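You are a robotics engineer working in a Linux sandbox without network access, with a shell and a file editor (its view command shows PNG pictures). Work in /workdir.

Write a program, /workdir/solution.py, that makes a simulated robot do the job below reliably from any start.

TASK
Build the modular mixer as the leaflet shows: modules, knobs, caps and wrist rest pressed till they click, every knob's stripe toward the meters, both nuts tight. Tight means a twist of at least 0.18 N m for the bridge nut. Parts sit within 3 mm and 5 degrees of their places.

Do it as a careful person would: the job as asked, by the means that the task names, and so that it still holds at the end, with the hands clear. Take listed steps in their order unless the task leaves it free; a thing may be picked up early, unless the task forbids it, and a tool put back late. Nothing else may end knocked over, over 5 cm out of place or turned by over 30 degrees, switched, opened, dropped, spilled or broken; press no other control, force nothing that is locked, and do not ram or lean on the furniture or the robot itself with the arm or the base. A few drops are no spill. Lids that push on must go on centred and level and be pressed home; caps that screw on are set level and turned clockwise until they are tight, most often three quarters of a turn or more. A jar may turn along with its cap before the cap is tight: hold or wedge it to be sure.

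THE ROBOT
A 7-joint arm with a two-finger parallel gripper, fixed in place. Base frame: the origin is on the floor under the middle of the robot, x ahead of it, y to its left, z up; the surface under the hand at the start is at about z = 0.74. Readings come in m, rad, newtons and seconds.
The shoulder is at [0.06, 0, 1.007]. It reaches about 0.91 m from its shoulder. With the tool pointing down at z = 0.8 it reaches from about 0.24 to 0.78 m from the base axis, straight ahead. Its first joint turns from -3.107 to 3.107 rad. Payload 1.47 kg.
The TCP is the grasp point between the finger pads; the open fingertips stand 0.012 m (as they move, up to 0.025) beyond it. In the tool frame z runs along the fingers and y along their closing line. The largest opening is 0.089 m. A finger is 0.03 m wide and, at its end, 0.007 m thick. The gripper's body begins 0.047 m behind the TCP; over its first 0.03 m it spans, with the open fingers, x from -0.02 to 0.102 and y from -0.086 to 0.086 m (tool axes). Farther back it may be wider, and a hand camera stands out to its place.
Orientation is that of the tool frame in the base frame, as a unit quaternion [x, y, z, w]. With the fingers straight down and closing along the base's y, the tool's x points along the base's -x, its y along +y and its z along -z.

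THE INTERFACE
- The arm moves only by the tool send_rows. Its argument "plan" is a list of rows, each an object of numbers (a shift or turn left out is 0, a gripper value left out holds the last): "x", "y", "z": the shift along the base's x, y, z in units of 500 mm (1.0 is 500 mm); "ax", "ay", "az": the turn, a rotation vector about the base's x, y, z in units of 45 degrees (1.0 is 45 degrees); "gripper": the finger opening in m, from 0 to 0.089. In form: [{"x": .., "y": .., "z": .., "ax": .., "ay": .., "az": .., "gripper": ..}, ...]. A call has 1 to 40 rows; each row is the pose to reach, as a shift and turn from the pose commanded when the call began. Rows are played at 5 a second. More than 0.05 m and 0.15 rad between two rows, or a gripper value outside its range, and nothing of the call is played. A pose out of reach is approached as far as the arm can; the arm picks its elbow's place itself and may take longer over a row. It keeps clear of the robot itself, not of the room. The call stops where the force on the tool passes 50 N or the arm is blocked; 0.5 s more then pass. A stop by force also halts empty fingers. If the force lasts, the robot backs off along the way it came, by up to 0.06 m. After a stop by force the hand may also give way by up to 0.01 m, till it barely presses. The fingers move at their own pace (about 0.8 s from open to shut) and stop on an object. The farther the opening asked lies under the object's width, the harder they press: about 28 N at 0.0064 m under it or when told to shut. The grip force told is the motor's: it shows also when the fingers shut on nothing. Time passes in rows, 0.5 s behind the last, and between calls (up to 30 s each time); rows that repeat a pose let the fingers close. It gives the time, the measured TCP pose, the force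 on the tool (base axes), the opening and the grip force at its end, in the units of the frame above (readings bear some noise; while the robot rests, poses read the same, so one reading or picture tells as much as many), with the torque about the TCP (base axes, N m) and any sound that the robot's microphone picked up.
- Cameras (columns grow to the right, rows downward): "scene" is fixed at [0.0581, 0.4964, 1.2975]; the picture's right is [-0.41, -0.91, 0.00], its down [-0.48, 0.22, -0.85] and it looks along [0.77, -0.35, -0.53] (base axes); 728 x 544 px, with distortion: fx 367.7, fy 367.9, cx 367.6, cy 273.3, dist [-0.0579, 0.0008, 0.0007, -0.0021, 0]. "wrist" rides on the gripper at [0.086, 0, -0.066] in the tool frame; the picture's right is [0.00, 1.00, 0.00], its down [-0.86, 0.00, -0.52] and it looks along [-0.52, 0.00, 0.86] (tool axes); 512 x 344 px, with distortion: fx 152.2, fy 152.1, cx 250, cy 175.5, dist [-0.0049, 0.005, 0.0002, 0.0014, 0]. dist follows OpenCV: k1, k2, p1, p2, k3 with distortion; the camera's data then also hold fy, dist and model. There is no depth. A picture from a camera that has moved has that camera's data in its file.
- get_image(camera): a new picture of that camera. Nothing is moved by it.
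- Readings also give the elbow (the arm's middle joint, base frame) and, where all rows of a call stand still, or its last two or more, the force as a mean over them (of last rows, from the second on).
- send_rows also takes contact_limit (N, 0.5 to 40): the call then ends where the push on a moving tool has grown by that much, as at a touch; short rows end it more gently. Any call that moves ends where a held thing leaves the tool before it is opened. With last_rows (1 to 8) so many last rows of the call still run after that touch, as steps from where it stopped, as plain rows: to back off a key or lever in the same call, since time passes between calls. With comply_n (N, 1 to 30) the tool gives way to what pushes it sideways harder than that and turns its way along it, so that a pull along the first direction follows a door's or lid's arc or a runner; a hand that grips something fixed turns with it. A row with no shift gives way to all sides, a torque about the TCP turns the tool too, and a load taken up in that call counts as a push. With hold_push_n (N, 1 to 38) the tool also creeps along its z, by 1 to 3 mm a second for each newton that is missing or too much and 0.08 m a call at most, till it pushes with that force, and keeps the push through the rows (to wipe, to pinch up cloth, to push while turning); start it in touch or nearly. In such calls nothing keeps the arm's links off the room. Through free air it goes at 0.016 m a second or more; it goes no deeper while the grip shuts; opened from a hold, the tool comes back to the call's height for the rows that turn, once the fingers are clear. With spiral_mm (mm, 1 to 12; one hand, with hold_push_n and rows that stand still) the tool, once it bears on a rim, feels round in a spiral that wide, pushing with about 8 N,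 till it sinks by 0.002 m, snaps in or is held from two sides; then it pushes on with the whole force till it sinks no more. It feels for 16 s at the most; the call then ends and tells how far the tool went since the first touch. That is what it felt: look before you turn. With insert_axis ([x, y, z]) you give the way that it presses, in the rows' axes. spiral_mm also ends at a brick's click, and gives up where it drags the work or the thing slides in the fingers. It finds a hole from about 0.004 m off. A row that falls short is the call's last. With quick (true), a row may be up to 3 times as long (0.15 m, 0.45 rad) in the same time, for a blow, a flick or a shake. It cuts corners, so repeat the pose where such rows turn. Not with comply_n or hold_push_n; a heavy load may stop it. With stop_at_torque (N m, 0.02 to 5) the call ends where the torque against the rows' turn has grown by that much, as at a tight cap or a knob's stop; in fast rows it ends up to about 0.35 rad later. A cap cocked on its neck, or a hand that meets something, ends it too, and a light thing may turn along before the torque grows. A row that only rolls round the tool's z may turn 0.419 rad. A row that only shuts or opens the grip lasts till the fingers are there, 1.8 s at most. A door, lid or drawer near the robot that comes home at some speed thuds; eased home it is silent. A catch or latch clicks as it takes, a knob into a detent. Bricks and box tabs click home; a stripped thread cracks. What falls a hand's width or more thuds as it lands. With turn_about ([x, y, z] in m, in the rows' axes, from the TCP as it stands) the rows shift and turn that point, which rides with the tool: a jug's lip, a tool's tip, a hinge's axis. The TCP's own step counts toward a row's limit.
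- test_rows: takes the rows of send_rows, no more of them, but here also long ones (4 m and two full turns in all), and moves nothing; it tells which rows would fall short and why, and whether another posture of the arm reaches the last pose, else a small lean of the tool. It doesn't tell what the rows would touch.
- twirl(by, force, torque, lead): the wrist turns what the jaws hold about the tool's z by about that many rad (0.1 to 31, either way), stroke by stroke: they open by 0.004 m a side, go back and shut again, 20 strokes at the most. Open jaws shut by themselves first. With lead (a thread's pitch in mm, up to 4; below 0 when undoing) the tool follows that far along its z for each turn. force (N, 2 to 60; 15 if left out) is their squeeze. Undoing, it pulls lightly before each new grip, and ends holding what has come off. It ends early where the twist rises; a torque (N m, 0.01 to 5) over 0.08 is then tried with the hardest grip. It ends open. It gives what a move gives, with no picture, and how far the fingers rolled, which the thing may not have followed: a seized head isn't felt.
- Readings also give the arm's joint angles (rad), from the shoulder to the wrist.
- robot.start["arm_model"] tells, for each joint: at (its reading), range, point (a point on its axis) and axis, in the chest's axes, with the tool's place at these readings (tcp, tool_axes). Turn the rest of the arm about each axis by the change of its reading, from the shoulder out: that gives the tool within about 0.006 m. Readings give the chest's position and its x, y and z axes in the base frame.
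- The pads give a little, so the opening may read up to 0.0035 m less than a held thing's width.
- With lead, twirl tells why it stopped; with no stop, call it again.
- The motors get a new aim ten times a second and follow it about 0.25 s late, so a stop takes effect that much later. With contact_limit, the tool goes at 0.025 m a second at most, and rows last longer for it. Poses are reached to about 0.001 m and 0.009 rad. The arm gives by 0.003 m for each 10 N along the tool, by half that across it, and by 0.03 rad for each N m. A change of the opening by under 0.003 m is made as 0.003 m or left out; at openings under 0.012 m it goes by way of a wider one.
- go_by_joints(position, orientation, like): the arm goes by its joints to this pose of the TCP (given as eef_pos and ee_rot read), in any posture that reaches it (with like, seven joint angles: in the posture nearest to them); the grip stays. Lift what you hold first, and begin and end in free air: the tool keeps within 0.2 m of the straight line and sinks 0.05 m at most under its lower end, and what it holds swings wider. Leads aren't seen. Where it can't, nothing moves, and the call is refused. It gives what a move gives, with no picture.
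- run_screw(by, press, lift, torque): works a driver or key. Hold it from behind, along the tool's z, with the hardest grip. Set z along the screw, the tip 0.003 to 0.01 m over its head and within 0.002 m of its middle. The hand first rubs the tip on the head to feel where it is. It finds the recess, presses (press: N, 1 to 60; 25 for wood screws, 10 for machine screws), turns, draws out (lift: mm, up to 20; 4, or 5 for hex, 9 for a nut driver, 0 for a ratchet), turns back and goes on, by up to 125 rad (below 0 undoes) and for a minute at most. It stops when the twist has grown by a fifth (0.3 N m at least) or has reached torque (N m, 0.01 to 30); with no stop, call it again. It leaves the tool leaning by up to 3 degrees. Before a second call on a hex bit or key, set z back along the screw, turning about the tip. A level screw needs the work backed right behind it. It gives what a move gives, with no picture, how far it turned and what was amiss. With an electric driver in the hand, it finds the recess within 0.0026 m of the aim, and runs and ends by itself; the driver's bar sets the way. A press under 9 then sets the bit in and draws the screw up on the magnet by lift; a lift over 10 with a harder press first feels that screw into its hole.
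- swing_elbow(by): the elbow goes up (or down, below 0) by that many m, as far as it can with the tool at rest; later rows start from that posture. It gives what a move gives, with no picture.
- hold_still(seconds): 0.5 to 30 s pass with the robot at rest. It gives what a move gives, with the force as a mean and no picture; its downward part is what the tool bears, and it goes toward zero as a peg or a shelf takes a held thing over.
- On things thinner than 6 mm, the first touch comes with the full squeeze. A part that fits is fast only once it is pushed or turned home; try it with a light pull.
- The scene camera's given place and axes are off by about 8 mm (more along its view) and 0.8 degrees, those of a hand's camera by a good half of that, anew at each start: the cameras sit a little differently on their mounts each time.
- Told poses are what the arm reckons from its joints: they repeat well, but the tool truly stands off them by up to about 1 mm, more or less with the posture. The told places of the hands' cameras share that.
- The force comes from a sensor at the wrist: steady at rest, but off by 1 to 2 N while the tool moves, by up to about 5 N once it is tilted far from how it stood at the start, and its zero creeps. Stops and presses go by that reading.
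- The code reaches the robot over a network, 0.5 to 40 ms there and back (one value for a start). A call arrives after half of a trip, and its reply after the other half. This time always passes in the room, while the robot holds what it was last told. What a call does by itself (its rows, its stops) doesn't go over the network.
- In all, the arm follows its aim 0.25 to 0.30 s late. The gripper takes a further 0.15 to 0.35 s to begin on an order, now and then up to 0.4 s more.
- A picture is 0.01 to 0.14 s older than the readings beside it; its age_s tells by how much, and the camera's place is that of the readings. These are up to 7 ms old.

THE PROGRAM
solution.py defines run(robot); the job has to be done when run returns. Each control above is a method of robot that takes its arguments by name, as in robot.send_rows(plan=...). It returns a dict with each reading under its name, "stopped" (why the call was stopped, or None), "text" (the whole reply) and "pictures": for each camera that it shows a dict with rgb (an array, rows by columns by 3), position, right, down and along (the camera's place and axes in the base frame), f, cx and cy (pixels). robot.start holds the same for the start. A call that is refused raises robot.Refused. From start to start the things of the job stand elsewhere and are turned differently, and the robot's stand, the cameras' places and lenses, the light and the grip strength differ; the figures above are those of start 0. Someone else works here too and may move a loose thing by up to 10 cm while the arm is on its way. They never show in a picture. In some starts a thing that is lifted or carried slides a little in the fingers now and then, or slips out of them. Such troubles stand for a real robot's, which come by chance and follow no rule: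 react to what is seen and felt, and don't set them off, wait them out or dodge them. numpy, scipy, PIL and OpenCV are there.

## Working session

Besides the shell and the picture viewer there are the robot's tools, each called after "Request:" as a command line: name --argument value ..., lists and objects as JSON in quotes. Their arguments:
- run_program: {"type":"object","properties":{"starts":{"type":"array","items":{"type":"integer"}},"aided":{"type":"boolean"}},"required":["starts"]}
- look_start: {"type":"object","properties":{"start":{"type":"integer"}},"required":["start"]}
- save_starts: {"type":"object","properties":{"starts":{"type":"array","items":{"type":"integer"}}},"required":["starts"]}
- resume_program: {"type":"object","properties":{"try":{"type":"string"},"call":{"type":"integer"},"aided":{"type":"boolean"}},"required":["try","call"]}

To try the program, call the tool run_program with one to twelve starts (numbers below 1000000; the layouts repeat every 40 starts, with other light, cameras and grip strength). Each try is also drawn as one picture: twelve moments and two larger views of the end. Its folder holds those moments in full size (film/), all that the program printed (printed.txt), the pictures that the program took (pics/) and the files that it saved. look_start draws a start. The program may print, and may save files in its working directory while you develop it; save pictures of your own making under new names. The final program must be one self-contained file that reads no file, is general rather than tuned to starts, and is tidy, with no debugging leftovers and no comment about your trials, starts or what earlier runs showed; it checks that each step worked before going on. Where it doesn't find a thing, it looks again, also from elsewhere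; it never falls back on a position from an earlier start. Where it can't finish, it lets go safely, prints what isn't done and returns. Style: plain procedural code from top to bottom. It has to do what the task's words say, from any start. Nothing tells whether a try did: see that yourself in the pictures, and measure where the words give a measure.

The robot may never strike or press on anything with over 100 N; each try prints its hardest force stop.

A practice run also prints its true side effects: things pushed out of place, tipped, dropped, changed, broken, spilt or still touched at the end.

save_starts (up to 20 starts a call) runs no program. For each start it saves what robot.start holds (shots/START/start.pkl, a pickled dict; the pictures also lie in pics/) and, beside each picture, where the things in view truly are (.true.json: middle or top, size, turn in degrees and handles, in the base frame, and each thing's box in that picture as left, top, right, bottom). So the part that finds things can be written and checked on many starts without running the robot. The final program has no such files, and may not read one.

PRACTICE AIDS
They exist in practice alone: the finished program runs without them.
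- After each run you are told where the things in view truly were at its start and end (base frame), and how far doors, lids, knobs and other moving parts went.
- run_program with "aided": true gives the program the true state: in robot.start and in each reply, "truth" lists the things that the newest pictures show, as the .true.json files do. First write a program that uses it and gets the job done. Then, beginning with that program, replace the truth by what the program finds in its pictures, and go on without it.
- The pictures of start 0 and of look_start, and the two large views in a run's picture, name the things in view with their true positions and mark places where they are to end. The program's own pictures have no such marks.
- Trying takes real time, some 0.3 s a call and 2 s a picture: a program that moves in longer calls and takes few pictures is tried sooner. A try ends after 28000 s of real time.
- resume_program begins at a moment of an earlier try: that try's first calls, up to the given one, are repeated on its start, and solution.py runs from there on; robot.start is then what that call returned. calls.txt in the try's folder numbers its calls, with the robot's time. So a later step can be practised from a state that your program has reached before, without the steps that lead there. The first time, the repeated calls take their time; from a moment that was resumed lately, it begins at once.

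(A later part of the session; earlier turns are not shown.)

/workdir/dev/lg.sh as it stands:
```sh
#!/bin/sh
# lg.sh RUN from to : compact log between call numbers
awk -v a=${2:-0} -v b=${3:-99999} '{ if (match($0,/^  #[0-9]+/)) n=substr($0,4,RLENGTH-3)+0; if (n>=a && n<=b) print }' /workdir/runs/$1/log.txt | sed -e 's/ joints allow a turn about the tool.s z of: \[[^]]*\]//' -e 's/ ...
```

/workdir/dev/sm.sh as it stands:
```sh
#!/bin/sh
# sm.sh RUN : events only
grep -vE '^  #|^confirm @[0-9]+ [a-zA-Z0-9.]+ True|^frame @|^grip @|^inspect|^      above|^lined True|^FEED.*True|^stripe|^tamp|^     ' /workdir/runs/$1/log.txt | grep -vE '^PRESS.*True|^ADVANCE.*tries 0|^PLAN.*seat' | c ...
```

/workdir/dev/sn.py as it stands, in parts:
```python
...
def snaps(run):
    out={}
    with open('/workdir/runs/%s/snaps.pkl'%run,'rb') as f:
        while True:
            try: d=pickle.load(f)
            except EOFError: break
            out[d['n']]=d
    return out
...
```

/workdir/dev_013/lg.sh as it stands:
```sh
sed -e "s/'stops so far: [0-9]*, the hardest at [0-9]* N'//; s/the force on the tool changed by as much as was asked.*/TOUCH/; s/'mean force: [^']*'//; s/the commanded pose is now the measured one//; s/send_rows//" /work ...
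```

Request:
run_program --starts '[7,8,10,11,12,13,15,17,18,1,35,71]' --aided true

```text
start 7: the program ran to its end; ended at 1385 s after 501 calls; force stops 0; side effects: none; picture: runs/015_start7/film.png
truly, at the start (base frame, m): mixer frame middle [0.548, -0.044, 0.783], turned -101.0 degrees; meter bridge middle [0.56, -0.331, 0.755], turned 10.0 degrees; microphone module middle [0.527, 0.359, 0.768], turned -73.0 degrees; guitar module middle [0.592, 0.189, 0.768], turned -93.0 degrees; line module middle [0.66, 0.496, 0.761], turned 96.0 degrees; master module middle [0.565, 0.264, 0.768], turned -85.0 degrees; push-on knob middle [0.397, -0.364, 0.749], turned -163.0 degrees; push-on knob middle [0.369, -0.163, 0.749], turned 4.0 degrees; push-on knob middle [0.376, -0.486, 0.749], turned -163.0 degrees; push-on knob middle [0.349, -0.048, 0.749], turned 121.0 degrees; push-on knob middle [0.352, -0.347, 0.749], turned -137.0 degrees; push-on knob middle [0.553, -0.504, 0.749], turned 108.0 degrees; push-on knob middle [0.394, -0.32, 0.749], turned -179.0 degrees; push-on knob middle [0.446, -0.221, 0.749], turned -28.0 degrees; fader cap middle [0.381, -0.223, 0.748], turned -81.0 degrees; fader cap middle [0.7, -0.305, 0.748], turned -4.0 degrees
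truly, at the end (base frame, m): mixer frame middle [0.548, -0.044, 0.783], turned -101.0 degrees; meter bridge middle [0.649, -0.063, 0.8], turned -101.0 degrees; microphone module middle [0.558, 0.022, 0.776], turned -101.0 degrees; guitar module middle [0.55, -0.021, 0.776], turned -101.0 degrees; line module middle [0.541, -0.065, 0.776], turned -101.0 degrees; master module middle [0.533, -0.108, 0.776], turned -101.0 degrees; push-on knob middle [0.611, -0.033, 0.795], turned -101.0 degrees; push-on knob middle [0.594, -0.12, 0.795], turned -102.0 degrees; push-on knob middle [0.602, -0.076, 0.795], turned -101.0 degrees; push-on knob middle [0.619, 0.01, 0.795], turned -101.0 degrees; push-on knob middle [0.569, -0.07, 0.795], turned -102.0 degrees; push-on knob middle [0.577, -0.027, 0.795], turned -100.0 degrees; push-on knob middle [0.586, 0.017, 0.795], turned -101.0 degrees; push-on knob middle [0.561, -0.113, 0.795], turned -101.0 degrees; fader cap middle [0.493, -0.011, 0.793], turned -101.0 degrees; fader cap middle [0.501, 0.032, 0.793], turned 80.0 degrees
The mixer is built.
calls 501 lost miss

start 8: the program ran to its end; ended at 1446 s after 553 calls; force stops 0; side effects: none; picture: runs/015_start8/film.png
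truly, at the start (base frame, m): mixer frame middle [0.584, 0.063, 0.783], turned -88.0 degrees; meter bridge middle [0.583, -0.17, 0.755], turned -171.0 degrees; microphone module middle [0.672, 0.464, 0.761], turned 25.0 degrees; guitar module middle [0.585, 0.228, 0.768], turned -90.0 degrees; line module middle [0.467, 0.491, 0.761], turned 103.0 degrees; master module middle [0.535, 0.307, 0.768], turned -86.0 degrees; push-on knob middle [0.447, -0.13, 0.749], turned -2.0 degrees; push-on knob middle [0.624, -0.432, 0.749], turned 22.0 degrees; push-on knob middle [0.42, -0.246, 0.749], turned -44.0 degrees; push-on knob middle [0.436, -0.197, 0.749], turned 30.0 degrees; push-on knob middle [0.554, -0.096, 0.749], turned -172.0 degrees; push-on knob middle [0.665, -0.237, 0.749], turned 81.0 degrees; push-on knob middle [0.674, -0.289, 0.749], turned -119.0 degrees; push-on knob middle [0.442, -0.409, 0.749], turned 60.0 degrees; fader cap middle [0.474, -0.321, 0.748], turned 152.0 degrees; fader cap middle [0.543, -0.238, 0.748], turned 122.0 degrees
truly, at the end (base frame, m): mixer frame middle [0.584, 0.063, 0.783], turned -88.0 degrees; meter bridge middle [0.687, 0.066, 0.8], turned -88.0 degrees; microphone module middle [0.58, 0.128, 0.776], turned -89.0 degrees; guitar module middle [0.581, 0.084, 0.776], turned -89.0 degrees; line module middle [0.582, 0.04, 0.776], turned -88.0 degrees; master module middle [0.584, -0.003, 0.776], turned -89.0 degrees; push-on knob middle [0.646, -0.002, 0.795], turned -87.0 degrees; push-on knob middle [0.642, 0.13, 0.795], turned -88.0 degrees; push-on knob middle [0.643, 0.086, 0.795], turned -87.0 degrees; push-on knob middle [0.644, 0.042, 0.795], turned -88.0 degrees; push-on knob middle [0.608, 0.129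, 0.795], turned -87.0 degrees; push-on knob middle [0.609, 0.085, 0.795], turned -89.0 degrees; push-on knob middle [0.61, 0.041, 0.795], turned -89.0 degrees; push-on knob middle [0.612, -0.003, 0.795], turned -89.0 degrees; fader cap middle [0.522, 0.127, 0.793], turned -89.0 degrees; fader cap middle [0.526, -0.005, 0.793], turned 92.0 degrees
The mixer is built.
calls 553 lost miss

start 10: the program ran to its end; ended at 1304 s after 474 calls; force stops 0; side effects: none; picture: runs/015_start10/film.png
truly, at the start (base frame, m): mixer frame middle [0.447, 0.016, 0.783], turned -90.0 degrees; meter bridge middle [0.613, -0.254, 0.755], turned -177.0 degrees; microphone module middle [0.472, 0.361, 0.768], turned -89.0 degrees; guitar module middle [0.429, 0.174, 0.768], turned -89.0 degrees; line module middle [0.433, 0.512, 0.761], turned 28.0 degrees; master module middle [0.427, 0.272, 0.768], turned -106.0 degrees; push-on knob middle [0.448, -0.229, 0.749], turned -38.0 degrees; push-on knob middle [0.35, -0.476, 0.749], turned 18.0 degrees; push-on knob middle [0.458, -0.304, 0.749], turned -62.0 degrees; push-on knob middle [0.439, -0.369, 0.749], turned -85.0 degrees; push-on knob middle [0.405, -0.138, 0.749], turned 46.0 degrees; push-on knob middle [0.615, -0.102, 0.749], turned 69.0 degrees; push-on knob middle [0.554, -0.203, 0.749], turned -29.0 degrees; push-on knob middle [0.249, -0.01, 0.749], turned 49.0 degrees; fader cap middle [0.321, -0.192, 0.748], turned -71.0 degrees; fader cap middle [0.284, -0.12, 0.748], turned -173.0 degrees
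truly, at the end (base frame, m): mixer frame middle [0.448, 0.016, 0.783], turned -90.0 degrees; meter bridge middle [0.551, 0.016, 0.8], turned -90.0 degrees; microphone module middle [0.445, 0.082, 0.776], turned -90.0 degrees; guitar module middle [0.445, 0.038, 0.776], turned -90.0 degrees; line module middle [0.445, -0.006, 0.776], turned -90.0 degrees; master module middle [0.445, -0.05, 0.776], turned -90.0 degrees; push-on knob middle [0.507, -0.05, 0.795], turned -90.0 degrees; push-on knob middle [0.507, 0.082, 0.795], turned -90.0 degrees; push-on knob middle [0.507, -0.006, 0.795], turned -90.0 degrees; push-on knob middle [0.507, 0.038, 0.795], turned -90.0 degrees; push-on knob middle [0.473, -0.05, 0.795], turned -90.0 degrees; push-on knob middle [0.473, -0.006, 0.795], turned -93.0 degrees; push-on knob middle [0.473, 0.038, 0.795], turned -90.0 degrees; push-on knob middle [0.473, 0.082, 0.795], turned -90.0 degrees; fader cap middle [0.387, -0.051, 0.793], turned -89.0 degrees; fader cap middle [0.387, 0.081, 0.793], turned -90.0 degrees
The mixer is built.
calls 474 lost miss

start 11: the program ran to its end; ended at 1788 s after 703 calls; force stops 0; side effects: none; picture: runs/015_start11/film.png
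truly, at the start (base frame, m): mixer frame middle [0.485, 0.121, 0.783], turned -88.0 degrees; meter bridge middle [0.535, -0.192, 0.755], turned -96.0 degrees; microphone module middle [0.576, 0.449, 0.761], turned -99.0 degrees; guitar module middle [0.494, 0.283, 0.768], turned -89.0 degrees; line module middle [0.502, 0.622, 0.761], turned -135.0 degrees; master module middle [0.549, 0.362, 0.768], turned -85.0 degrees; push-on knob middle [0.328, 0.028, 0.749], turned 38.0 degrees; push-on knob middle [0.593, -0.211, 0.749], turned -73.0 degrees; push-on knob middle [0.469, -0.122, 0.749], turned -121.0 degrees; push-on knob middle [0.613, -0.066, 0.749], turned 24.0 degrees; push-on knob middle [0.387, -0.094, 0.749], turned -3.0 degrees; push-on knob middle [0.712, -0.183, 0.749], turned -98.0 degrees; push-on knob middle [0.38, -0.267, 0.749], turned 66.0 degrees; push-on knob middle [0.311, -0.154, 0.749], turned 157.0 degrees; fader cap middle [0.503, -0.04, 0.748], turned 160.0 degrees; fader cap middle [0.41, -0.404, 0.748], turned 70.0 degrees
truly, at the end (base frame, m): mixer frame middle [0.485, 0.121, 0.783], turned -88.0 degrees; meter bridge middle [0.588, 0.124, 0.8], turned -88.0 degrees; microphone module middle [0.481, 0.187, 0.776], turned -88.0 degrees; guitar module middle [0.482, 0.143, 0.776], turned -89.0 degrees; line module middle [0.483, 0.099, 0.776], turned -89.0 degrees; master module middle [0.484, 0.055, 0.776], turned -89.0 degrees; push-on knob middle [0.546, 0.057, 0.795], turned -88.0 degrees; push-on knob middle [0.543, 0.189, 0.795], turned -89.0 degrees; push-on knob middle [0.544, 0.145, 0.795], turned -88.0 degrees; push-on knob middle [0.545, 0.1, 0.795], turned -89.0 degrees; push-on knob middle [0.512, 0.056, 0.795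], turned -88.0 degrees; push-on knob middle [0.511, 0.1, 0.795], turned -90.0 degrees; push-on knob middle [0.509, 0.188, 0.795], turned -87.0 degrees; push-on knob middle [0.51, 0.144, 0.795], turned -88.0 degrees; fader cap middle [0.426, 0.054, 0.793], turned 92.0 degrees; fader cap middle [0.424, 0.142, 0.793], turned 93.0 degrees
A knob's stripe may still be off.
The mixer is built.
calls 703 lost mod122 mod166 kno304 miss

start 12: the program ran to its end; ended at 1388 s after 512 calls; force stops 0; side effects: none; picture: runs/015_start12/film.png
truly, at the start (base frame, m): mixer frame middle [0.486, -0.006, 0.783], turned -93.0 degrees; meter bridge middle [0.613, -0.224, 0.755], turned -10.0 degrees; microphone module middle [0.542, 0.342, 0.768], turned -87.0 degrees; guitar module middle [0.485, 0.176, 0.768], turned -79.0 degrees; line module middle [0.46, 0.516, 0.761], turned -45.0 degrees; master module middle [0.666, 0.262, 0.761], turned -91.0 degrees; push-on knob middle [0.365, -0.411, 0.749], turned -165.0 degrees; push-on knob middle [0.363, -0.156, 0.749], turned -26.0 degrees; push-on knob middle [0.528, -0.365, 0.749], turned 19.0 degrees; push-on knob middle [0.702, -0.342, 0.749], turned 167.0 degrees; push-on knob middle [0.473, -0.177, 0.749], turned 0.0 degrees; push-on knob middle [0.664, -0.099, 0.749], turned -4.0 degrees; push-on knob middle [0.54, -0.454, 0.749], turned -119.0 degrees; push-on knob middle [0.626, -0.349, 0.749], turned -18.0 degrees; fader cap middle [0.386, -0.467, 0.748], turned 161.0 degrees; fader cap middle [0.458, -0.512, 0.748], turned 40.0 degrees
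truly, at the end (base frame, m): mixer frame middle [0.487, -0.006, 0.783], turned -93.0 degrees; meter bridge middle [0.589, -0.011, 0.8], turned -93.0 degrees; microphone module middle [0.488, 0.06, 0.776], turned -93.0 degrees; guitar module middle [0.485, 0.016, 0.776], turned -93.0 degrees; line module middle [0.483, -0.028, 0.776], turned -93.0 degrees; master module middle [0.48, -0.072, 0.776], turned -93.0 degrees; push-on knob middle [0.55, 0.057, 0.795], turned -93.0 degrees; push-on knob middle [0.542, -0.076, 0.795], turned -92.0 degrees; push-on knob middle [0.545, -0.032, 0.795], turned -93.0 degrees; push-on knob middle [0.547, 0.012, 0.795], turned -93.0 degrees; push-on knob middle [0.508, -0.074, 0.795], turned -93.0 degrees; push-on knob middle [0.511, -0.03, 0.795], turned -92.0 degrees; push-on knob middle [0.516, 0.058, 0.795], turned -93.0 degrees; push-on knob middle [0.513, 0.014, 0.795], turned -93.0 degrees; fader cap middle [0.43, 0.063, 0.793], turned -93.0 degrees; fader cap middle [0.427, 0.019, 0.793], turned 87.0 degrees
The mixer is built.
calls 512 lost miss

start 13: the program ran to its end; ended at 1395 s after 520 calls; force stops 0; side effects: none; picture: runs/015_start13/film.png
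truly, at the start (base frame, m): mixer frame middle [0.623, 0.026, 0.783], turned -90.0 degrees; meter bridge middle [0.779, -0.332, 0.755], turned 18.0 degrees; microphone module middle [0.752, 0.414, 0.761], turned -27.0 degrees; guitar module middle [0.638, 0.19, 0.768], turned -93.0 degrees; line module middle [0.555, 0.404, 0.761], turned -59.0 degrees; master module middle [0.545, 0.256, 0.768], turned -91.0 degrees; push-on knob middle [0.399, -0.009, 0.749], turned 18.0 degrees; push-on knob middle [0.636, -0.132, 0.749], turned -86.0 degrees; push-on knob middle [0.732, -0.147, 0.749], turned -131.0 degrees; push-on knob middle [0.472, -0.278, 0.749], turned -61.0 degrees; push-on knob middle [0.566, -0.202, 0.749], turned 65.0 degrees; push-on knob middle [0.623, -0.221, 0.749], turned -177.0 degrees; push-on knob middle [0.434, -0.388, 0.749], turned -166.0 degrees; push-on knob middle [0.491, -0.386, 0.749], turned -14.0 degrees; fader cap middle [0.444, -0.13, 0.748], turned 107.0 degrees; fader cap middle [0.447, -0.053, 0.748], turned -109.0 degrees
truly, at the end (base frame, m): mixer frame middle [0.623, 0.026, 0.783], turned -90.0 degrees; meter bridge middle [0.726, 0.027, 0.8], turned -90.0 degrees; microphone module middle [0.62, 0.092, 0.776], turned -90.0 degrees; guitar module middle [0.62, 0.048, 0.776], turned -90.0 degrees; line module middle [0.62, 0.004, 0.776], turned -90.0 degrees; master module middle [0.62, -0.04, 0.776], turned -90.0 degrees; push-on knob middle [0.682, 0.004, 0.795], turned -89.0 degrees; push-on knob middle [0.682, -0.04, 0.795], turned -90.0 degrees; push-on knob middle [0.682, 0.092, 0.795], turned -91.0 degrees; push-on knob middle [0.682, 0.048, 0.795], turned -91.0 degrees; push-on knob middle [0.648, -0.04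, 0.795], turned -92.0 degrees; push-on knob middle [0.648, 0.092, 0.795], turned -90.0 degrees; push-on knob middle [0.648, 0.048, 0.795], turned -91.0 degrees; push-on knob middle [0.648, 0.004, 0.795], turned -90.0 degrees; fader cap middle [0.562, 0.004, 0.793], turned 90.0 degrees; fader cap middle [0.562, 0.092, 0.793], turned -89.0 degrees
The mixer is built.
calls 520 lost mod57 miss

start 15: the program ran to its end; ended at 1448 s after 554 calls; force stops 0; side effects: none; picture: runs/015_start15/film.png
truly, at the start (base frame, m): mixer frame middle [0.529, 0.058, 0.783], turned -88.0 degrees; meter bridge middle [0.697, -0.163, 0.755], turned -91.0 degrees; microphone module middle [0.602, 0.379, 0.768], turned -89.0 degrees; guitar module middle [0.531, 0.24, 0.768], turned -92.0 degrees; line module middle [0.566, 0.516, 0.761], turned -96.0 degrees; master module middle [0.627, 0.309, 0.761], turned -91.0 degrees; push-on knob middle [0.508, -0.092, 0.749], turned 158.0 degrees; push-on knob middle [0.501, -0.176, 0.749], turned -66.0 degrees; push-on knob middle [0.584, -0.28, 0.749], turned -125.0 degrees; push-on knob middle [0.358, -0.062, 0.749], turned -43.0 degrees; push-on knob middle [0.704, -0.335, 0.749], turned -38.0 degrees; push-on knob middle [0.35, -0.287, 0.749], turned 54.0 degrees; push-on knob middle [0.611, -0.499, 0.749], turned -90.0 degrees; push-on knob middle [0.532, -0.379, 0.749], turned 74.0 degrees; fader cap middle [0.366, -0.382, 0.748], turned 159.0 degrees; fader cap middle [0.421, -0.25, 0.748], turned -81.0 degrees
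truly, at the end (base frame, m): mixer frame middle [0.529, 0.058, 0.783], turned -88.0 degrees; meter bridge middle [0.632, 0.062, 0.8], turned -88.0 degrees; microphone module middle [0.524, 0.124, 0.776], turned -88.0 degrees; guitar module middle [0.525, 0.08, 0.776], turned -88.0 degrees; line module middle [0.527, 0.036, 0.776], turned -88.0 degrees; master module middle [0.528, -0.008, 0.776], turned -88.0 degrees; push-on knob middle [0.586, 0.126, 0.795], turned -87.0 degrees; push-on knob middle [0.589, 0.038, 0.795], turned -88.0 degrees; push-on knob middle [0.587, 0.082, 0.795], turned -88.0 degrees; push-on knob middle [0.59, -0.006, 0.795], turned -87.0 degrees; push-on knob middle [0.555, 0.037, 0.795], turned -89.0 degrees; push-on knob middle [0.552, 0.125, 0.795], turned -87.0 degrees; push-on knob middle [0.556, -0.007, 0.795], turned -87.0 degrees; push-on knob middle [0.553, 0.081, 0.795], turned -88.0 degrees; fader cap middle [0.466, 0.122, 0.793], turned -88.0 degrees; fader cap middle [0.469, 0.034, 0.793], turned -88.0 degrees
The mixer is built.
calls 554 lost miss

start 17: the program ran to its end; ended at 1491 s after 560 calls; force stops 0; side effects: none; picture: runs/015_start17/film.png
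truly, at the start (base frame, m): mixer frame middle [0.528, 0.0, 0.783], turned -90.0 degrees; meter bridge middle [0.633, -0.3, 0.755], turned -92.0 degrees; microphone module middle [0.548, 0.341, 0.768], turned -85.0 degrees; guitar module middle [0.565, 0.172, 0.761], turned 95.0 degrees; line module middle [0.574, 0.466, 0.761], turned 84.0 degrees; master module middle [0.555, 0.26, 0.768], turned -90.0 degrees; push-on knob middle [0.702, -0.117, 0.749], turned 138.0 degrees; push-on knob middle [0.688, -0.169, 0.749], turned -33.0 degrees; push-on knob middle [0.725, -0.348, 0.749], turned 55.0 degrees; push-on knob middle [0.361, -0.198, 0.749], turned -10.0 degrees; push-on knob middle [0.351, -0.064, 0.749], turned -162.0 degrees; push-on knob middle [0.508, -0.242, 0.749], turned 123.0 degrees; push-on knob middle [0.349, -0.438, 0.749], turned -71.0 degrees; push-on knob middle [0.398, -0.235, 0.749], turned 11.0 degrees; fader cap middle [0.698, -0.059, 0.748], turned 68.0 degrees; fader cap middle [0.465, -0.42, 0.748], turned 127.0 degrees
truly, at the end (base frame, m): mixer frame middle [0.528, 0.0, 0.783], turned -90.0 degrees; meter bridge middle [0.631, 0.0, 0.8], turned -90.0 degrees; microphone module middle [0.525, 0.066, 0.776], turned -90.0 degrees; guitar module middle [0.525, 0.022, 0.776], turned -90.0 degrees; line module middle [0.525, -0.022, 0.776], turned -90.0 degrees; master module middle [0.525, -0.066, 0.776], turned -90.0 degrees; push-on knob middle [0.587, 0.066, 0.795], turned -91.0 degrees; push-on knob middle [0.587, 0.022, 0.795], turned -89.0 degrees; push-on knob middle [0.587, -0.022, 0.795], turned -90.0 degrees; push-on knob middle [0.587, -0.066, 0.795], turned -89.0 degrees; push-on knob middle [0.553, 0.066, 0.795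], turned -90.0 degrees; push-on knob middle [0.553, 0.022, 0.795], turned -90.0 degrees; push-on knob middle [0.553, -0.022, 0.795], turned -89.0 degrees; push-on knob middle [0.553, -0.066, 0.795], turned -90.0 degrees; fader cap middle [0.467, -0.022, 0.793], turned 90.0 degrees; fader cap middle [0.467, -0.066, 0.793], turned 91.0 degrees
The mixer is built.
calls 560 lost mod55 mod86 miss

start 18: the program ran to its end; ended at 1406 s after 525 calls; force stops 0; side effects: none; picture: runs/015_start18/film.png
truly, at the start (base frame, m): mixer frame middle [0.538, 0.098, 0.783], turned -91.0 degrees; meter bridge middle [0.667, -0.145, 0.755], turned -69.0 degrees; microphone module middle [0.633, 0.57, 0.761], turned -167.0 degrees; guitar module middle [0.563, 0.267, 0.768], turned -88.0 degrees; line module middle [0.512, 0.589, 0.761], turned 165.0 degrees; master module middle [0.541, 0.356, 0.768], turned -85.0 degrees; push-on knob middle [0.391, -0.228, 0.749], turned -55.0 degrees; push-on knob middle [0.43, -0.14, 0.749], turned 103.0 degrees; push-on knob middle [0.426, -0.417, 0.749], turned -58.0 degrees; push-on knob middle [0.353, 0.058, 0.749], turned 61.0 degrees; push-on knob middle [0.464, -0.269, 0.749], turned 91.0 degrees; push-on knob middle [0.443, -0.33, 0.749], turned -57.0 degrees; push-on knob middle [0.557, -0.179, 0.749], turned -129.0 degrees; push-on knob middle [0.352, -0.101, 0.749], turned -90.0 degrees; fader cap middle [0.598, -0.377, 0.748], turned -63.0 degrees; fader cap middle [0.463, -0.066, 0.748], turned -71.0 degrees
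truly, at the end (base frame, m): mixer frame middle [0.538, 0.098, 0.783], turned -91.0 degrees; meter bridge middle [0.641, 0.096, 0.8], turned -92.0 degrees; microphone module middle [0.537, 0.164, 0.776], turned -92.0 degrees; guitar module middle [0.536, 0.12, 0.776], turned -92.0 degrees; line module middle [0.534, 0.076, 0.776], turned -92.0 degrees; master module middle [0.533, 0.032, 0.776], turned -92.0 degrees; push-on knob middle [0.596, 0.074, 0.795], turned -91.0 degrees; push-on knob middle [0.599, 0.163, 0.795], turned -96.0 degrees; push-on knob middle [0.598, 0.119, 0.795], turned -94.0 degrees; push-on knob middle [0.595, 0.03, 0.795], turned -94.0 degrees; push-on knob middle [0.565, 0.164, 0.795], turned -92.0 degrees; push-on knob middle [0.564, 0.12, 0.795], turned -91.0 degrees; push-on knob middle [0.562, 0.075, 0.795], turned -93.0 degrees; push-on knob middle [0.561, 0.032, 0.795], turned -92.0 degrees; fader cap middle [0.478, 0.122, 0.793], turned -91.0 degrees; fader cap middle [0.476, 0.078, 0.793], turned -92.0 degrees
The mixer is built.
calls 525 lost miss

start 1: the program ran to its end; ended at 1546 s after 591 calls; force stops 0; side effects: none; picture: runs/015_start1/film.png
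truly, at the start (base frame, m): mixer frame middle [0.478, 0.05, 0.783], turned -90.0 degrees; meter bridge middle [0.568, -0.239, 0.755], turned -86.0 degrees; microphone module middle [0.505, 0.385, 0.768], turned -90.0 degrees; guitar module middle [0.531, 0.211, 0.768], turned -91.0 degrees; line module middle [0.593, 0.485, 0.761], turned -103.0 degrees; master module middle [0.493, 0.308, 0.768], turned -92.0 degrees; push-on knob middle [0.645, 0.132, 0.749], turned 177.0 degrees; push-on knob middle [0.395, -0.142, 0.749], turned -131.0 degrees; push-on knob middle [0.49, -0.408, 0.749], turned 140.0 degrees; push-on knob middle [0.64, 0.044, 0.749], turned -86.0 degrees; push-on knob middle [0.514, -0.333, 0.749], turned -78.0 degrees; push-on knob middle [0.322, -0.359, 0.749], turned 86.0 degrees; push-on knob middle [0.463, -0.115, 0.749], turned -146.0 degrees; push-on knob middle [0.314, 0.065, 0.749], turned -176.0 degrees; fader cap middle [0.402, -0.255, 0.748], turned 166.0 degrees; fader cap middle [0.309, -0.259, 0.748], turned 143.0 degrees
truly, at the end (base frame, m): mixer frame middle [0.478, 0.05, 0.783], turned -90.0 degrees; meter bridge middle [0.581, 0.049, 0.8], turned -90.0 degrees; microphone module middle [0.475, 0.116, 0.776], turned -90.0 degrees; guitar module middle [0.475, 0.072, 0.776], turned -90.0 degrees; line module middle [0.475, 0.028, 0.776], turned -90.0 degrees; master module middle [0.475, -0.016, 0.776], turned -90.0 degrees; push-on knob middle [0.537, -0.016, 0.795], turned -91.0 degrees; push-on knob middle [0.537, 0.072, 0.795], turned -90.0 degrees; push-on knob middle [0.537, 0.028, 0.795], turned -90.0 degrees; push-on knob middle [0.537, 0.116, 0.795], turned -89.0 degrees; push-on knob middle [0.503, -0.016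, 0.795], turned -90.0 degrees; push-on knob middle [0.503, 0.028, 0.795], turned -90.0 degrees; push-on knob middle [0.503, 0.072, 0.795], turned -89.0 degrees; push-on knob middle [0.503, 0.116, 0.795], turned -90.0 degrees; fader cap middle [0.417, 0.116, 0.793], turned -89.0 degrees; fader cap middle [0.417, 0.027, 0.793], turned -90.0 degrees
The mixer is built.
calls 591 lost mod81 mod109 miss

start 35: the program ran to its end; ended at 755 s after 315 calls; force stops 0; side effects: none; picture: runs/015_start35/film.png
truly, at the start (base frame, m): mixer frame middle [0.371, 0.447, 0.783], turned -45.0 degrees; meter bridge middle [0.634, 0.324, 0.755], turned -49.0 degrees; microphone module middle [0.12, 0.665, 0.768], turned -45.0 degrees; guitar module middle [0.218, 0.563, 0.768], turned -43.0 degrees; line module middle [0.035, 0.793, 0.761], turned -82.0 degrees; master module middle [0.161, 0.61, 0.768], turned -44.0 degrees; push-on knob middle [0.437, 0.176, 0.749], turned -174.0 degrees; push-on knob middle [0.607, 0.055, 0.749], turned -129.0 degrees; push-on knob middle [0.678, 0.147, 0.749], turned -74.0 degrees; push-on knob middle [0.556, 0.29, 0.749], turned -177.0 degrees; push-on knob middle [0.462, 0.128, 0.749], turned 14.0 degrees; push-on knob middle [0.464, 0.276, 0.749], turned -80.0 degrees; push-on knob middle [0.518, 0.032, 0.749], turned -53.0 degrees; push-on knob middle [0.434, 0.238, 0.749], turned 136.0 degrees; fader cap middle [0.465, 0.042, 0.748], turned -63.0 degrees; fader cap middle [0.76, 0.246, 0.748], turned 180.0 degrees
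truly, at the end (base frame, m): mixer frame middle [0.371, 0.447, 0.783], turned -45.0 degrees; meter bridge middle [0.634, 0.324, 0.755], turned -49.0 degrees; microphone module middle [0.323, 0.491, 0.776], turned -45.0 degrees; guitar module middle [0.354, 0.46, 0.776], turned -45.0 degrees; line module middle [0.031, 0.813, 0.761], turned -76.0 degrees; master module middle [0.417, 0.398, 0.776], turned -45.0 degrees; push-on knob middle [0.437, 0.176, 0.749], turned -174.0 degrees; push-on knob middle [0.607, 0.055, 0.749], turned -129.0 degrees; push-on knob middle [0.678, 0.147, 0.749], turned -74.0 degrees; push-on knob middle [0.556, 0.29, 0.749], turned -177.0 degrees; push-on knob middle [0.462, 0.128, 0.749], turned 14.0 degrees; push-on knob middle [0.464, 0.276, 0.749], turned -80.0 degrees; push-on knob middle [0.518, 0.032, 0.749], turned -53.0 degrees; push-on knob middle [0.434, 0.238, 0.749], turned 136.0 degrees; fader cap middle [0.465, 0.042, 0.748], turned -63.0 degrees; fader cap middle [0.76, 0.246, 0.748], turned 180.0 degrees
Stopped: a module can't be found or mounted
Not mounted: module, red knob, red knob, red knob, red knob, blue knob, blue knob, blue knob, blue knob, white cap, white cap, white cap, white cap, bridge, rest, gold nut, gold nut
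calls 315 lost mod100 mod117 mod134 mod151 mod167 miss

start 71: the program ran to its end; ended at 1658 s after 653 calls; force stops 0; side effects: none; picture: runs/015_start71/film.png
truly, at the start (base frame, m): mixer frame middle [0.578, 0.05, 0.783], turned -90.0 degrees; meter bridge middle [0.664, -0.257, 0.755], turned -94.0 degrees; microphone module middle [0.653, 0.545, 0.761], turned -117.0 degrees; guitar module middle [0.514, 0.241, 0.761], turned -90.0 degrees; line module middle [0.621, 0.421, 0.761], turned 84.0 degrees; master module middle [0.597, 0.337, 0.768], turned -89.0 degrees; push-on knob middle [0.543, -0.297, 0.749], turned 86.0 degrees; push-on knob middle [0.421, -0.071, 0.749], turned 125.0 degrees; push-on knob middle [0.571, -0.166, 0.749], turned 12.0 degrees; push-on knob middle [0.73, -0.225, 0.749], turned 33.0 degrees; push-on knob middle [0.437, -0.21, 0.749], turned -26.0 degrees; push-on knob middle [0.719, -0.135, 0.749], turned -32.0 degrees; push-on knob middle [0.588, -0.373, 0.749], turned 18.0 degrees; push-on knob middle [0.494, -0.43, 0.749], turned -21.0 degrees; fader cap middle [0.475, -0.298, 0.748], turned 159.0 degrees; fader cap middle [0.404, -0.003, 0.748], turned 35.0 degrees
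truly, at the end (base frame, m): mixer frame middle [0.578, 0.05, 0.783], turned -90.0 degrees; meter bridge middle [0.681, 0.051, 0.8], turned -90.0 degrees; microphone module middle [0.575, 0.116, 0.776], turned -90.0 degrees; guitar module middle [0.575, 0.072, 0.776], turned -90.0 degrees; line module middle [0.575, 0.028, 0.776], turned -90.0 degrees; master module middle [0.575, -0.016, 0.776], turned -90.0 degrees; push-on knob middle [0.637, 0.072, 0.795], turned -89.0 degrees; push-on knob middle [0.637, 0.116, 0.795], turned -89.0 degrees; push-on knob middle [0.637, -0.016, 0.795], turned -90.0 degrees; push-on knob middle [0.637, 0.028, 0.795], turned -89.0 degrees; push-on knob middle [0.603, -0.016, 0.795], turned -90.0 degrees; push-on knob middle [0.603, 0.028, 0.795], turned -93.0 degrees; push-on knob middle [0.603, 0.072, 0.795], turned -89.0 degrees; push-on knob middle [0.603, 0.116, 0.795], turned -90.0 degrees; fader cap middle [0.517, 0.072, 0.793], turned -90.0 degrees; fader cap middle [0.517, 0.116, 0.793], turned 90.0 degrees
A knob's stripe may still be off.
The mixer is built.
calls 653 lost miss
```

```bash
cd /workdir && mkdir -p dev_015 && cp dev/core_*.py dev/wrap.py dev_015/; sh dev/lg.sh 015_start35 88 118 210; for k in 11 13 17 1; do echo == $k; sh dev/sm.sh 015_start$k | grep -A3 '^LOSE' | grep -v '^--' | head -16; done
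```

```text
#88 6{hp8} t201 p[320.5 489.4 830.9] F[1.3 -0.1 3.9] Tz0.00 w7.9 g28
above 19.0
FEED module3.mic True
#89 6{hp16} t202 p[320.7 489.3 819.6] F[0.0 -2.3 7.4] Tz0.02 w7.9 g28
#90 6{hp25} t204 p[321.2 489.0 812.1] F[-3.6 -10.0 23.5] Tz0.03 w7.9 g28 heard: snap
#91 3 t207 p[321.1 488.9 812.1] F[0.2 0.0 -0.3] Tz0.00 w17.5 g0
#92 4 t208 p[319.4 489.0 839.2] F[0.0 0.2 -0.4] Tz0.00 w17.5 g0
PRESS module3.mic True : snap
ADVANCE module4.None tries 0 call 92
#93 22 t214 p[122.1 748.4 855.4] F[0.0 0.2 -0.2] Tz0.01 w88.3 g0
confirm @94 module4.None True 0.71 (39.7 765.2 759.9|-82.0 -87.5 0.0) moved 2.1 ERR[0.8 0.2 0.1|-0.0] tilt 87 line
inspect module4.None (39.7 765.2 759.9|-82.0 -87.5 0.0) ERR[0.8 0.2 0.1|-0.0] tilt 87 line
PLAN module4.None cost 1.95 w37 tilt 29 spin -1.5 land (114.9 616.8 759.9|18.0 -87.5 -0.0) side [-1.  0. -0.] 2.2s
#95 27 t222 p[8.5 770.1 814.1] F[0.3 0.4 -0.2] Tz0.03 w88.3 g0
confirm @96 module4.None True 0.66 (39.0 765.2 759.9|-81.9 -87.5 -0.0) moved 0.8 ERR[0.1 0.3 0.1|0.1] tilt 87 line
#97 2 t224 p[7.5 769.8 814.1] F[0.3 0.5 0.0] Tz0.04 w67.7 g0
#98 4 t225 p[8.0 770.0 793.4] F[0.4 0.5 -0.1] Tz0.04 w67.7 g0
#99 5{cl6} t227 p[7.6 770.1 778.6] F[0.4 0.5 -0.2] Tz0.04 w67.7 g0
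#100 3 t228 p[7.5 770.1 782.9] F[0.0 -0.6 3.8] Tz0.04 w46.1 g26
LOSE module4.None (38.5 769.3 752.8|-81.9 -61.3 0.2) call 100 by ['build', 'advance', 'pick', 'still_held']
#101 3 t230 p[7.6 769.8 783.1] F[0.3 0.3 -0.2] Tz0.03 w53.5 g0
#102 3 t232 p[8.0 769.9 829.2] F[0.5 0.5 -0.3] Tz0.05 w53.5 g0
RECOVER ['module4.None'] call 102
#103 9 t234 p[-11.0 755.1 894.3] F[0.5 0.4 -0.3] Tz0.02 w88.8 g0
#105 20 t239 p[34.8 724.9 888.1] F[0.3 0.5 -0.2] Tz0.01 w88.8 g0
#107 20 t244 p[73.8 759.7 896.4] F[0.4 0.5 -0.3] Tz0.02 w88.8 g0
FOUND 7s mount (3.1 1.8 -3.0|0.1 0.1 -0.0) missing []
frame0.None (372.0 446.2 740.0|-44.6 -0.0 0.0) ERR[1.0 -0.8 -0.5|0.4] tilt 0 mixe
module4.None (39.5 764.6 759.9|-81.8 -87.5 -0.0) ERR[1.4 -0.4 0.1|0.2] tilt 87 line
ADVANCE module4.None tries 1 call 108
#109 13 t255 p[69.9 747.2 854.3] F[0.2 0.3 -0.2] Tz0.01 w88.8 g0
confirm @110 module4.None True 0.78 (39.8 765.6 759.9|-81.4 -87.5 0.0) moved 1.0 ERR[1.5 0.6 0.1|0.6] tilt 87 line
inspect module4.None (39.8 765.6 759.9|-81.4 -87.5 0.0) ERR[1.5 0.6 0.1|0.6] tilt 87 line
PLAN module4.None cost 1.95 w37 tilt 29 spin -1.5 land (114.8 617.0 759.9|18.6 -87.5 -0.0) side [-1.  0. -0.] 2.3s
#111 24 t263 p[7.8 770.5 813.5] F[0.5 0.5 -0.1] Tz0.05 w88.8 g0
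confirm @112 module4.None True 0.69 (39.1 765.5 759.9|-81.3 -87.5 -0.0) moved 0.7 ERR[0.8 0.5 0.1|0.7] tilt 87 line
#113 2 t264 p[7.7 770.5 813.4] F[0.4 0.4 -0.2] Tz0.04 w66.7 g0
#114 3 t266 p[6.8 770.9 793.7] F[0.6 0.3 -0.2] Tz0.05 w66.7 g0
#115 2 t267 p[7.7 769.9 793.5] F[0.4 0.5 -0.2] Tz0.03 w66.7 g0
#116 5{cl6} t268 p[8.2 770.0 778.2] F[0.4 0.5 -0.2] Tz0.05 w66.7 g0
#117 3 t270 p[7.9 770.5 782.4] F[0.5 -1.7 4.3] Tz0.04 w46.3 g27
LOSE module4.None (38.4 769.4 752.5|-80.8 -61.2 -0.5) call 117 by ['build', 'advance', 'pick', 'still_held']
#118 3 t273 p[8.4 769.9 785.8] F[0.5 0.3 -0.3] Tz0.04 w54.5 g0
== 11
LOSE module4.mic (498.3 284.1 797.3|-62.3 0.1 0.4) call 122 by ['advance', 'mount', 'line_up', 'still_held']
lined False 
RECOVER ['module4.mic'] call 124
FOUND 8s mount (1.7 -3.5 0.2|-0.1 -0.1 0.2) missing []
LOSE module3.line (414.5 521.6 768.5|-155.4 0.0 0.0) call 166 by ['advance', 'mount', 'line_up', 'still_held']
lined False 
RECOVER ['module3.line'] call 168
FOUND 5s mount (1.7 -3.5 0.2|-0.1 -0.1 0.2) missing []
LOSE knob10.blue (311.2 -154.3 740.0|157.2 -0.1 0.1) call 304 by ['build', 'advance', 'pick', 'still_held']
RECOVER ['knob10.blue'] call 306
FOUND 1s mount (1.7 -3.5 0.2|-0.1 -0.1 0.2) missing []
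ADVANCE knob10.blue tries 1 call 351
== 13
LOSE module2.master (551.3 262.8 739.8|-92.6 -0.0 0.0) call 57 by ['advance', 'pick', 'confirm']
confirm @57 module2.master False 0.46 None  
RECOVER ['module2.master'] call 57
FOUND 9s mount (-0.7 2.5 0.4|0.2 0.1 -0.5) missing []
== 17
LOSE module4.mic (556.0 253.4 791.7|-86.3 -0.2 0.1) call 55 by ['advance', 'mount', 'line_up', 'still_held']
lined False 
RECOVER ['module4.mic'] call 57
FOUND 4s mount (-1.8 0.1 3.9|-0.2 -0.0 0.3) missing []
LOSE module2.None (563.8 202.3 759.9|93.7 -87.5 0.0) call 86 by ['advance', 'pick', 'confirm']
confirm @86 module2.None False 0.22 None  
RECOVER ['module2.None'] call 86
FOUND 7s mount (-1.8 0.1 3.9|-0.2 -0.0 0.3) missing []
== 1
LOSE module3.mic (499.6 235.1 781.9|-89.7 -0.2 -0.0) call 81 by ['advance', 'mount', 'line_up', 'still_held']
lined False 
RECOVER ['module3.mic'] call 83
FOUND 8s mount (-3.8 -0.5 10.1|-0.0 -0.2 0.0) missing []
LOSE module4.None (585.6 460.6 759.9|-102.4 -87.5 0.0) call 109 by ['advance', 'pick', 'confirm']
confirm @109 module4.None False 0.17 None  
RECOVER ['module4.None'] call 109
FOUND 8s mount (-3.8 -0.5 10.1|-0.0 -0.2 0.0) missing []
```

```bash
cd /workdir && grep -h '^tamp\|^PRESS \(rest\|bridge\)' runs/015*/log.txt | awk '{k=$1" "$2; sub(/[0-9]+\..*/,"",k); a[k]=a[k]" "$3} END{for(k in a) print k,a[k]}'; for k in 7 8 10 11 12 13 15 17 18 1 71; do echo "$k: $(grep '^stripe' runs/015_start$k/log.txt | sed -E 's/.*knob([0-9]+)\.[a-z]+ ([-0-9.]+) ERR.*\|([-0-9.]+)\].*/\1:\2,\3/' | awk -F'[:,]' '{printf "%s:%.0f/%.0f ",$1,$2,-$3}')"; done; grep -c unwind runs/015*/log.txt | head -0; grep -c go_by_joints runs/015*/log.txt | tr '\n' ' '
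```

```text
tamp nut  1.0 0.8 1.2 1.0 1.0 0.8 0.8 0.8 0.3 -0.0 0.4 0.5 1.0 0.7 1.1 1.2 1.0 1.0 -0.0 0.1 1.2 1.1
PRESS bridge  True True True True True True True True True True True
tamp rest  1.2 1.9 1.6 1.4 1.6 1.3 1.6 1.6 1.3 0.9 1.8
PRESS rest  True True True True True True True True True True True
tamp cap  -0.4 -0.0 0.6 0.2 -0.1 2.3
tamp bridge  -0.0 1.3 0.0 -0.6 -0.6 -1.0 0.9 -0.4 -0.4 -0.9 0.4
7: 8:-1/-0 10:-1/-0 5:-2/-0 12:2/1 7:0/-0 11:-3/-1 7:-0/-0 11:-3/-1 7:-0/-0 11:-2/-1 6:2/-1 9:3/-0 6:1/-1 9:-0/-0 
8: 8:-1/1 9:-2/2 5:3/2 10:-2/-0 5:1/2 10:-1/-0 7:0/1 12:-2/-0 6:1/2 11:-0/1 
10: 8:-2/-0 10:0/-0 6:-2/-0 12:1/-0 7:-1/-0 11:-0/-3 5:1/-0 9:-2/-0 
11: 7:-0/-0 11:2/2 8:0/1 10:2/1 5:-2/-0 12:-3/-2 5:-3/-0 12:-5/-1 5:-3/-0 12:-2/-2 5:-3/-0 12:-4/-2 5:-3/-0 12:-4/-2 6:4/1 9:2/1 6:2/1 9:1/1 
12: 6:0/-0 12:-0/-0 7:1/1 11:-2/0 8:2/0 10:0/1 5:2/1 9:0/-0 
13: 8:-2/-1 11:-1/-0 7:-2/-1 10:-1/-1 6:-0/1 12:2/0 5:1/0 9:-3/-3 5:2/0 9:-2/-3 
15: 6:2/1 9:0/2 8:-2/-0 11:0/-0 7:1/-0 10:-1/-0 5:2/1 12:2/1 
17: 6:-3/-1 9:-1/-0 6:-4/-1 9:-1/-0 6:-2/-1 9:-0/-0 7:2/1 10:0/-0 8:-2/-0 12:-0/1 5:3/1 11:2/0 5:2/1 11:1/0 
18: 5:-4/-4 12:-1/-0 5:-2/-4 12:-1/-0 7:-0/-2 9:-1/1 8:1/1 11:-2/-1 6:-1/-2 10:0/-0 
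1: 5:-1/1 10:0/0 6:-1/-0 9:-1/1 8:-6/-0 11:1/-0 8:-5/-0 11:1/-0 8:-6/-0 11:-6/-0 8:-1/-0 11:0/-0 7:-3/-1 12:-0/-0 7:-2/-2 12:-1/-0 
71: 6:0/1 11:-2/1 8:5/1 12:-1/1 8:5/1 12:-1/1 8:4/1 12:-1/1 8:5/1 12:-1/1 8:1/1 12:-1/1 5:0/1 10:-6/-3 5:0/1 10:-6/-3 5:1/1 10:-6/-3 5:2/1 10:-6/-3 5:0/1 10:-5/-3 7:-0/-0 9:-1/-0 
runs/015_start1/log.txt:3 runs/015_start10/log.txt:1 runs/015_start11/log.txt:5 runs/015_start12/log.txt:3 runs/015_start13/log.txt:4 runs/015_start15/log.txt:1 runs/015_start17/log.txt:4 runs/015_start18/log.txt:2 runs/015_start35/log.txt:1 runs/015_start7/log.txt:3 runs/015_start71/log.txt:4 runs/015_start8/log.txt:4 
```

```bash
cd /workdir && grep -n '^TURN' runs/015_start71/log.txt | head -3; awk '/^TURN/{c++} c==6' runs/015_start71/log.txt | cut -c1-150 | head -20; grep -h -A9 'set_grip\|^TURN' runs/014_start0/log.txt | head -0; grep -n 'Tz-\?0\.[1-9]' runs/014_start{0,3,19,4,5}/log.txt runs/013*/log.txt | grep 'w1[89]\.' | grep -v hold_push | cut -c1-160 | head
```

```text
436:TURN knob8.red -5.2
451:TURN knob8.red -4.9
469:TURN knob8.red -4.0
TURN knob10.blue 5.5
  #387 18 t842 p[602.8 27.2 841.6] F[0.4 0.2 0.1] Tz-0.02 w28.1 g0 j7 0.17 j3 0.2 joints allow a turn about the tool's z of: [3.491, -3.84]
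  #388 2 t843 p[602.4 27.7 834.4] F[0.6 0.2 0.1] Tz-0.02 w28.1 g0 j7 0.17 j3 0.2 joints allow a turn about the tool's z of: [3.491, -3.84]
  #389 5{'contact_limit': 6} t844 p[602.5 27.8 816.4] F[0.4 0.1 0.0] Tz-0.03 w28.1 g0 j7 0.17 j3 0.2 joints allow a turn about the tool's z of: [3.665
  #390 3 t846 p[602.6 28.0 816.7] F[0.5 0.8 0.3] Tz-0.02 w18.8 g28 j7 0.17 j3 0.2 joints allow a turn about the tool's z of: [3.665, -3.84]
  #391 2 t847 p[602.6 28.0 816.7] F[0.4 0.8 0.3] Tz-0.17 w18.8 g28 j7 0.09 j3 0.2 joints allow a turn about the tool's z of: [3.665, -3.665]
  #392 3 t848 p[602.7 28.0 816.7] F[0.3 0.3 0.1] Tz-0.03 w25.5 g0 j7 0.09 j3 0.2 joints allow a turn about the tool's z of: [3.665, -3.665]
  #393 2 t849 p[602.5 28.2 834.6] F[0.5 0.2 -0.2] Tz-0.03 w25.5 g0 j7 0.08 j3 0.2 joints allow a turn about the tool's z of: [3.665, -3.665]
  #394 2 t850 p[603.0 27.3 854.7] F[0.4 -0.1 -0.1] Tz-0.03 w25.5 g0 j7 0.07 j3 0.2 joints allow a turn about the tool's z of: [3.142, -3.665]
  #395 17 t856 p[611.1 97.6 839.3] F[0.3 0.1 0.0] Tz-0.03 w88.4 g0 j7 1.62 j3 -0.0 joints allow a turn about the tool's z of: [1.571, -5.236]
  #397 29 t862 p[619.3 2.4 839.3] F[0.5 0.1 0.2] Tz-0.03 w88.4 g0 j7 -1.36 j3 0.5 joints allow a turn about the tool's z of: [5.236, -2.094]
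frame @398 0.71 (0.2 -0.2 -0.0|-0.0 -0.0 0.0) ERR[-0.1 -0.6 -0.5|0.1] tilt 0 mixe
frame @398 0.75 (-0.2 0.4 -0.0|0.1 0.0 -0.0) ERR[0.3 -0.4 -0.5|0.2] tilt 0 mixe
stripe @398 knob5.red 1.4 ERR[0.3 -0.2 -0.8|-0.8] tilt 0 push
stripe @398 knob10.blue -6.5 ERR[0.3 -0.3 -0.8|3.2] tilt 0 push
runs/014_start0/log.txt:425:  #326 5 t636 p[509.4 88.1 816.7] F[0.4 0.6 0.4] Tz-0.19 w18.8 g28 j7 -1.66 joints allow a turn about the tool's z of: [4.887, -1.92
runs/014_start0/log.txt:437:  #338 5 t650 p[509.1 88.3 816.3] F[0.1 0.3 0.5] Tz-0.16 w18.8 g28 j7 -1.66 joints allow a turn about the tool's z of: [4.887, -1.92
runs/014_start0/log.txt:449:  #350 4 t664 p[509.2 88.4 816.4] F[0.3 0.6 0.8] Tz-0.18 w18.8 g28 j7 -1.59 joints allow a turn about the tool's z of: [4.887, -1.92
runs/014_start0/log.txt:461:  #362 5 t678 p[509.5 88.2 816.9] F[-0.2 0.6 0.2] Tz-0.17 w18.8 g28 j7 -1.65 joints allow a turn about the tool's z of: [4.887, -1.9
runs/014_start0/log.txt:576:  #453 2 t841 p[553.5 93.3 816.4] F[0.6 -0.5 0.0] Tz-0.33 w18.0 g28 j7 2.04 joints allow a turn about the tool's z of: [1.745, -5.76
runs/014_start0/log.txt:586:  #463 2 t852 p[553.7 93.7 816.9] F[0.4 -0.4 0.1] Tz-0.35 w18.0 g28 j7 2.07 joints allow a turn about the tool's z of: [1.047, -5.76
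runs/014_start0/log.txt:598:  #475 2 t865 p[553.5 93.9 816.9] F[0.3 0.5 0.0] Tz-0.34 w18.0 g28 j7 2.07 joints allow a turn about the tool's z of: [1.047, -5.76]
runs/014_start3/log.txt:362:  #295 2 t658 p[584.9 -101.0 815.0] F[-2.6 0.0 0.9] Tz0.32 w18.1 g28 j7 -1.39 joints allow a turn about the tool's z of: [4.887, -2.
runs/014_start3/log.txt:374:  #307 2 t671 p[585.0 -101.7 815.1] F[-2.8 0.0 1.8] Tz0.37 w18.1 g28 j7 -1.40 joints allow a turn about the tool's z of: [4.887, -1.
runs/014_start3/log.txt:386:  #319 2 t684 p[584.7 -103.1 815.0] F[-3.0 -0.7 1.2] Tz0.35 w18.1 g28 j7 -1.39 joints allow a turn about the tool's z of: [4.887, -2
```

```bash
cd /workdir && cat > dev/k1.py <<'EOF'
exec(open('/workdir/dev/sn.py').read())
for a in sys.argv[1:]:
    run,lo,hi,x,y=a.split(':'); S=snaps(run); out=[]
    for k in sorted(S):
        if int(lo)<=k<=int(hi):
            c=[u for u in S[k]['truth'] if 'knob' in u['name'] and np.hypot(u['centre'][0]*1e3-float(x),u['centre'][1]*1e3-float(y))<10]
            fr=[u['yaw'] for u in S[k]['truth'] if 'frame' in u['name']]
            out.append((k,[(u['yaw'],u['centre'][2]) for u in c],fr))
    print(run,*out)
EOF
export OMP_NUM_THREADS=1; python3 dev/k1.py 014_start0:305:375:509:88 014_start0:430:490:553:93 014_start3:275:335:585:-101 015_start71:340:425:603:28;  sh dev/lg.sh 014_start0 314 330 160
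```

```text
014_start0 (308, [(-176.0, 0.816)], [-174.0]) (318, [(159.0, 0.796)], [-174.0]) (330, [(159.0, 0.796)], [-174.0]) (342, [(159.0, 0.796)], [-174.0]) (354, [(159.0, 0.796)], [-174.0]) (366, [(159.0, 0.796)], [-174.0]) (368, [(159.0, 0.796)], [-174.0])
014_start0 (435, [(-177.0, 0.817)], [-174.0]) (445, [(-178.0, 0.795)], [-174.0]) (457, [(-178.0, 0.796)], [-174.0]) (467, [(-178.0, 0.796)], [-174.0]) (479, [(-178.0, 0.796)], [-174.0]) (481, [(-178.0, 0.796)], [-174.0]) (483, [(-178.0, 0.796)], [-174.0])
014_start3 (275, [(-158.0, 0.816)], [-167.0]) (287, [(-161.0, 0.796)], [-167.0]) (299, [(-161.0, 0.796)], [-167.0]) (311, [(-161.0, 0.796)], [-167.0]) (323, [(-161.0, 0.796)], [-167.0]) (335, [(-161.0, 0.796)], [-167.0])
015_start71 (344, [(-93.0, 0.795)], [-90.0]) (346, [(-93.0, 0.795)], [-90.0]) (356, [(-93.0, 0.795)], [-90.0]) (358, [(-93.0, 0.795)], [-90.0]) (368, [(-93.0, 0.795)], [-90.0]) (370, [(-93.0, 0.795)], [-90.0]) (372, [(-93.0, 0.795)], [-90.0]) (374, [(-93.0, 0.795)], [-90.0]) (384, [(-93.0, 0.796)], [-90.0]) (386, [(-93.0, 0.796)], [-90.0]) (396, [(-93.0, 0.796)], [-90.0]) (398, [(-93.0, 0.796)], [-90.0]) (408, [(-93.0, 0.796)], [-90.0]) (410, [(-93.0, 0.796)], [-90.0])
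#314 6{hp14} t622 p[509.5 88.3 815.4] F[-6.4 -0.5 14.2] Tz-0.05 w18.0 g28 heard: snap
PRESS knob7.red True : snap
#315 3 t624 p[509.5 88.2 815.5] F[0.4 0.4 0.4] Tz-0.01 w27.2 g0
#316 4 t625 p[509.7 87.4 849.7] F[0.6 0.5 0.1] Tz-0.02 w27.2 g0
#317 2 t626 p[510.0 88.7 856.1] F[0.5 0.6 0.3] Tz-0.02 w60.0 g0
frame @318 0.67 (-0.0 -0.0 0.0|-0.1 0.0 -0.0) ERR[-0.8 0.4 -0.5|-0.5] tilt 0 mixe
#319 2 t628 p[509.1 88.6 840.4] F[0.4 0.2 0.6] Tz-0.01 w28.1 g0
#320 2 t629 p[509.3 88.7 834.9] F[0.4 0.5 0.6] Tz-0.01 w28.1 g0
#321 2 t630 p[510.3 88.5 835.1] F[0.5 0.3 0.5] Tz-0.01 w28.1 g0
#322 2 t631 p[508.8 88.0 835.0] F[0.4 0.3 0.6] Tz-0.01 w28.1 g0
#323 2 t632 p[509.7 88.3 835.1] F[0.3 0.4 0.1] Tz-0.01 w28.1 g0
#324 5{cl6} t633 p[510.1 88.1 816.2] F[0.4 0.4 0.2] Tz-0.01 w28.1 g0
#325 3 t635 p[509.6 88.4 816.4] F[-0.4 1.5 0.8] Tz-0.01 w18.0 g28
#326 5 t636 p[509.4 88.1 816.7] F[0.4 0.6 0.4] Tz-0.19 w18.8 g28
#327 3 t638 p[509.3 88.1 816.7] F[0.3 0.3 0.4] Tz-0.01 w28.1 g0
#328 2 t639 p[509.2 88.5 841.7] F[0.6 0.3 0.2] Tz-0.02 w28.1 g0
#329 5 t640 p[509.4 88.7 855.7] F[0.5 0.5 0.3] Tz-0.01 w60.0 g0
frame @330 0.66 (0.3 -0.2 -0.0|0.1 -0.0 -0.0) ERR[-1.1 0.6 -0.5|-0.3] tilt 0 mixe
```

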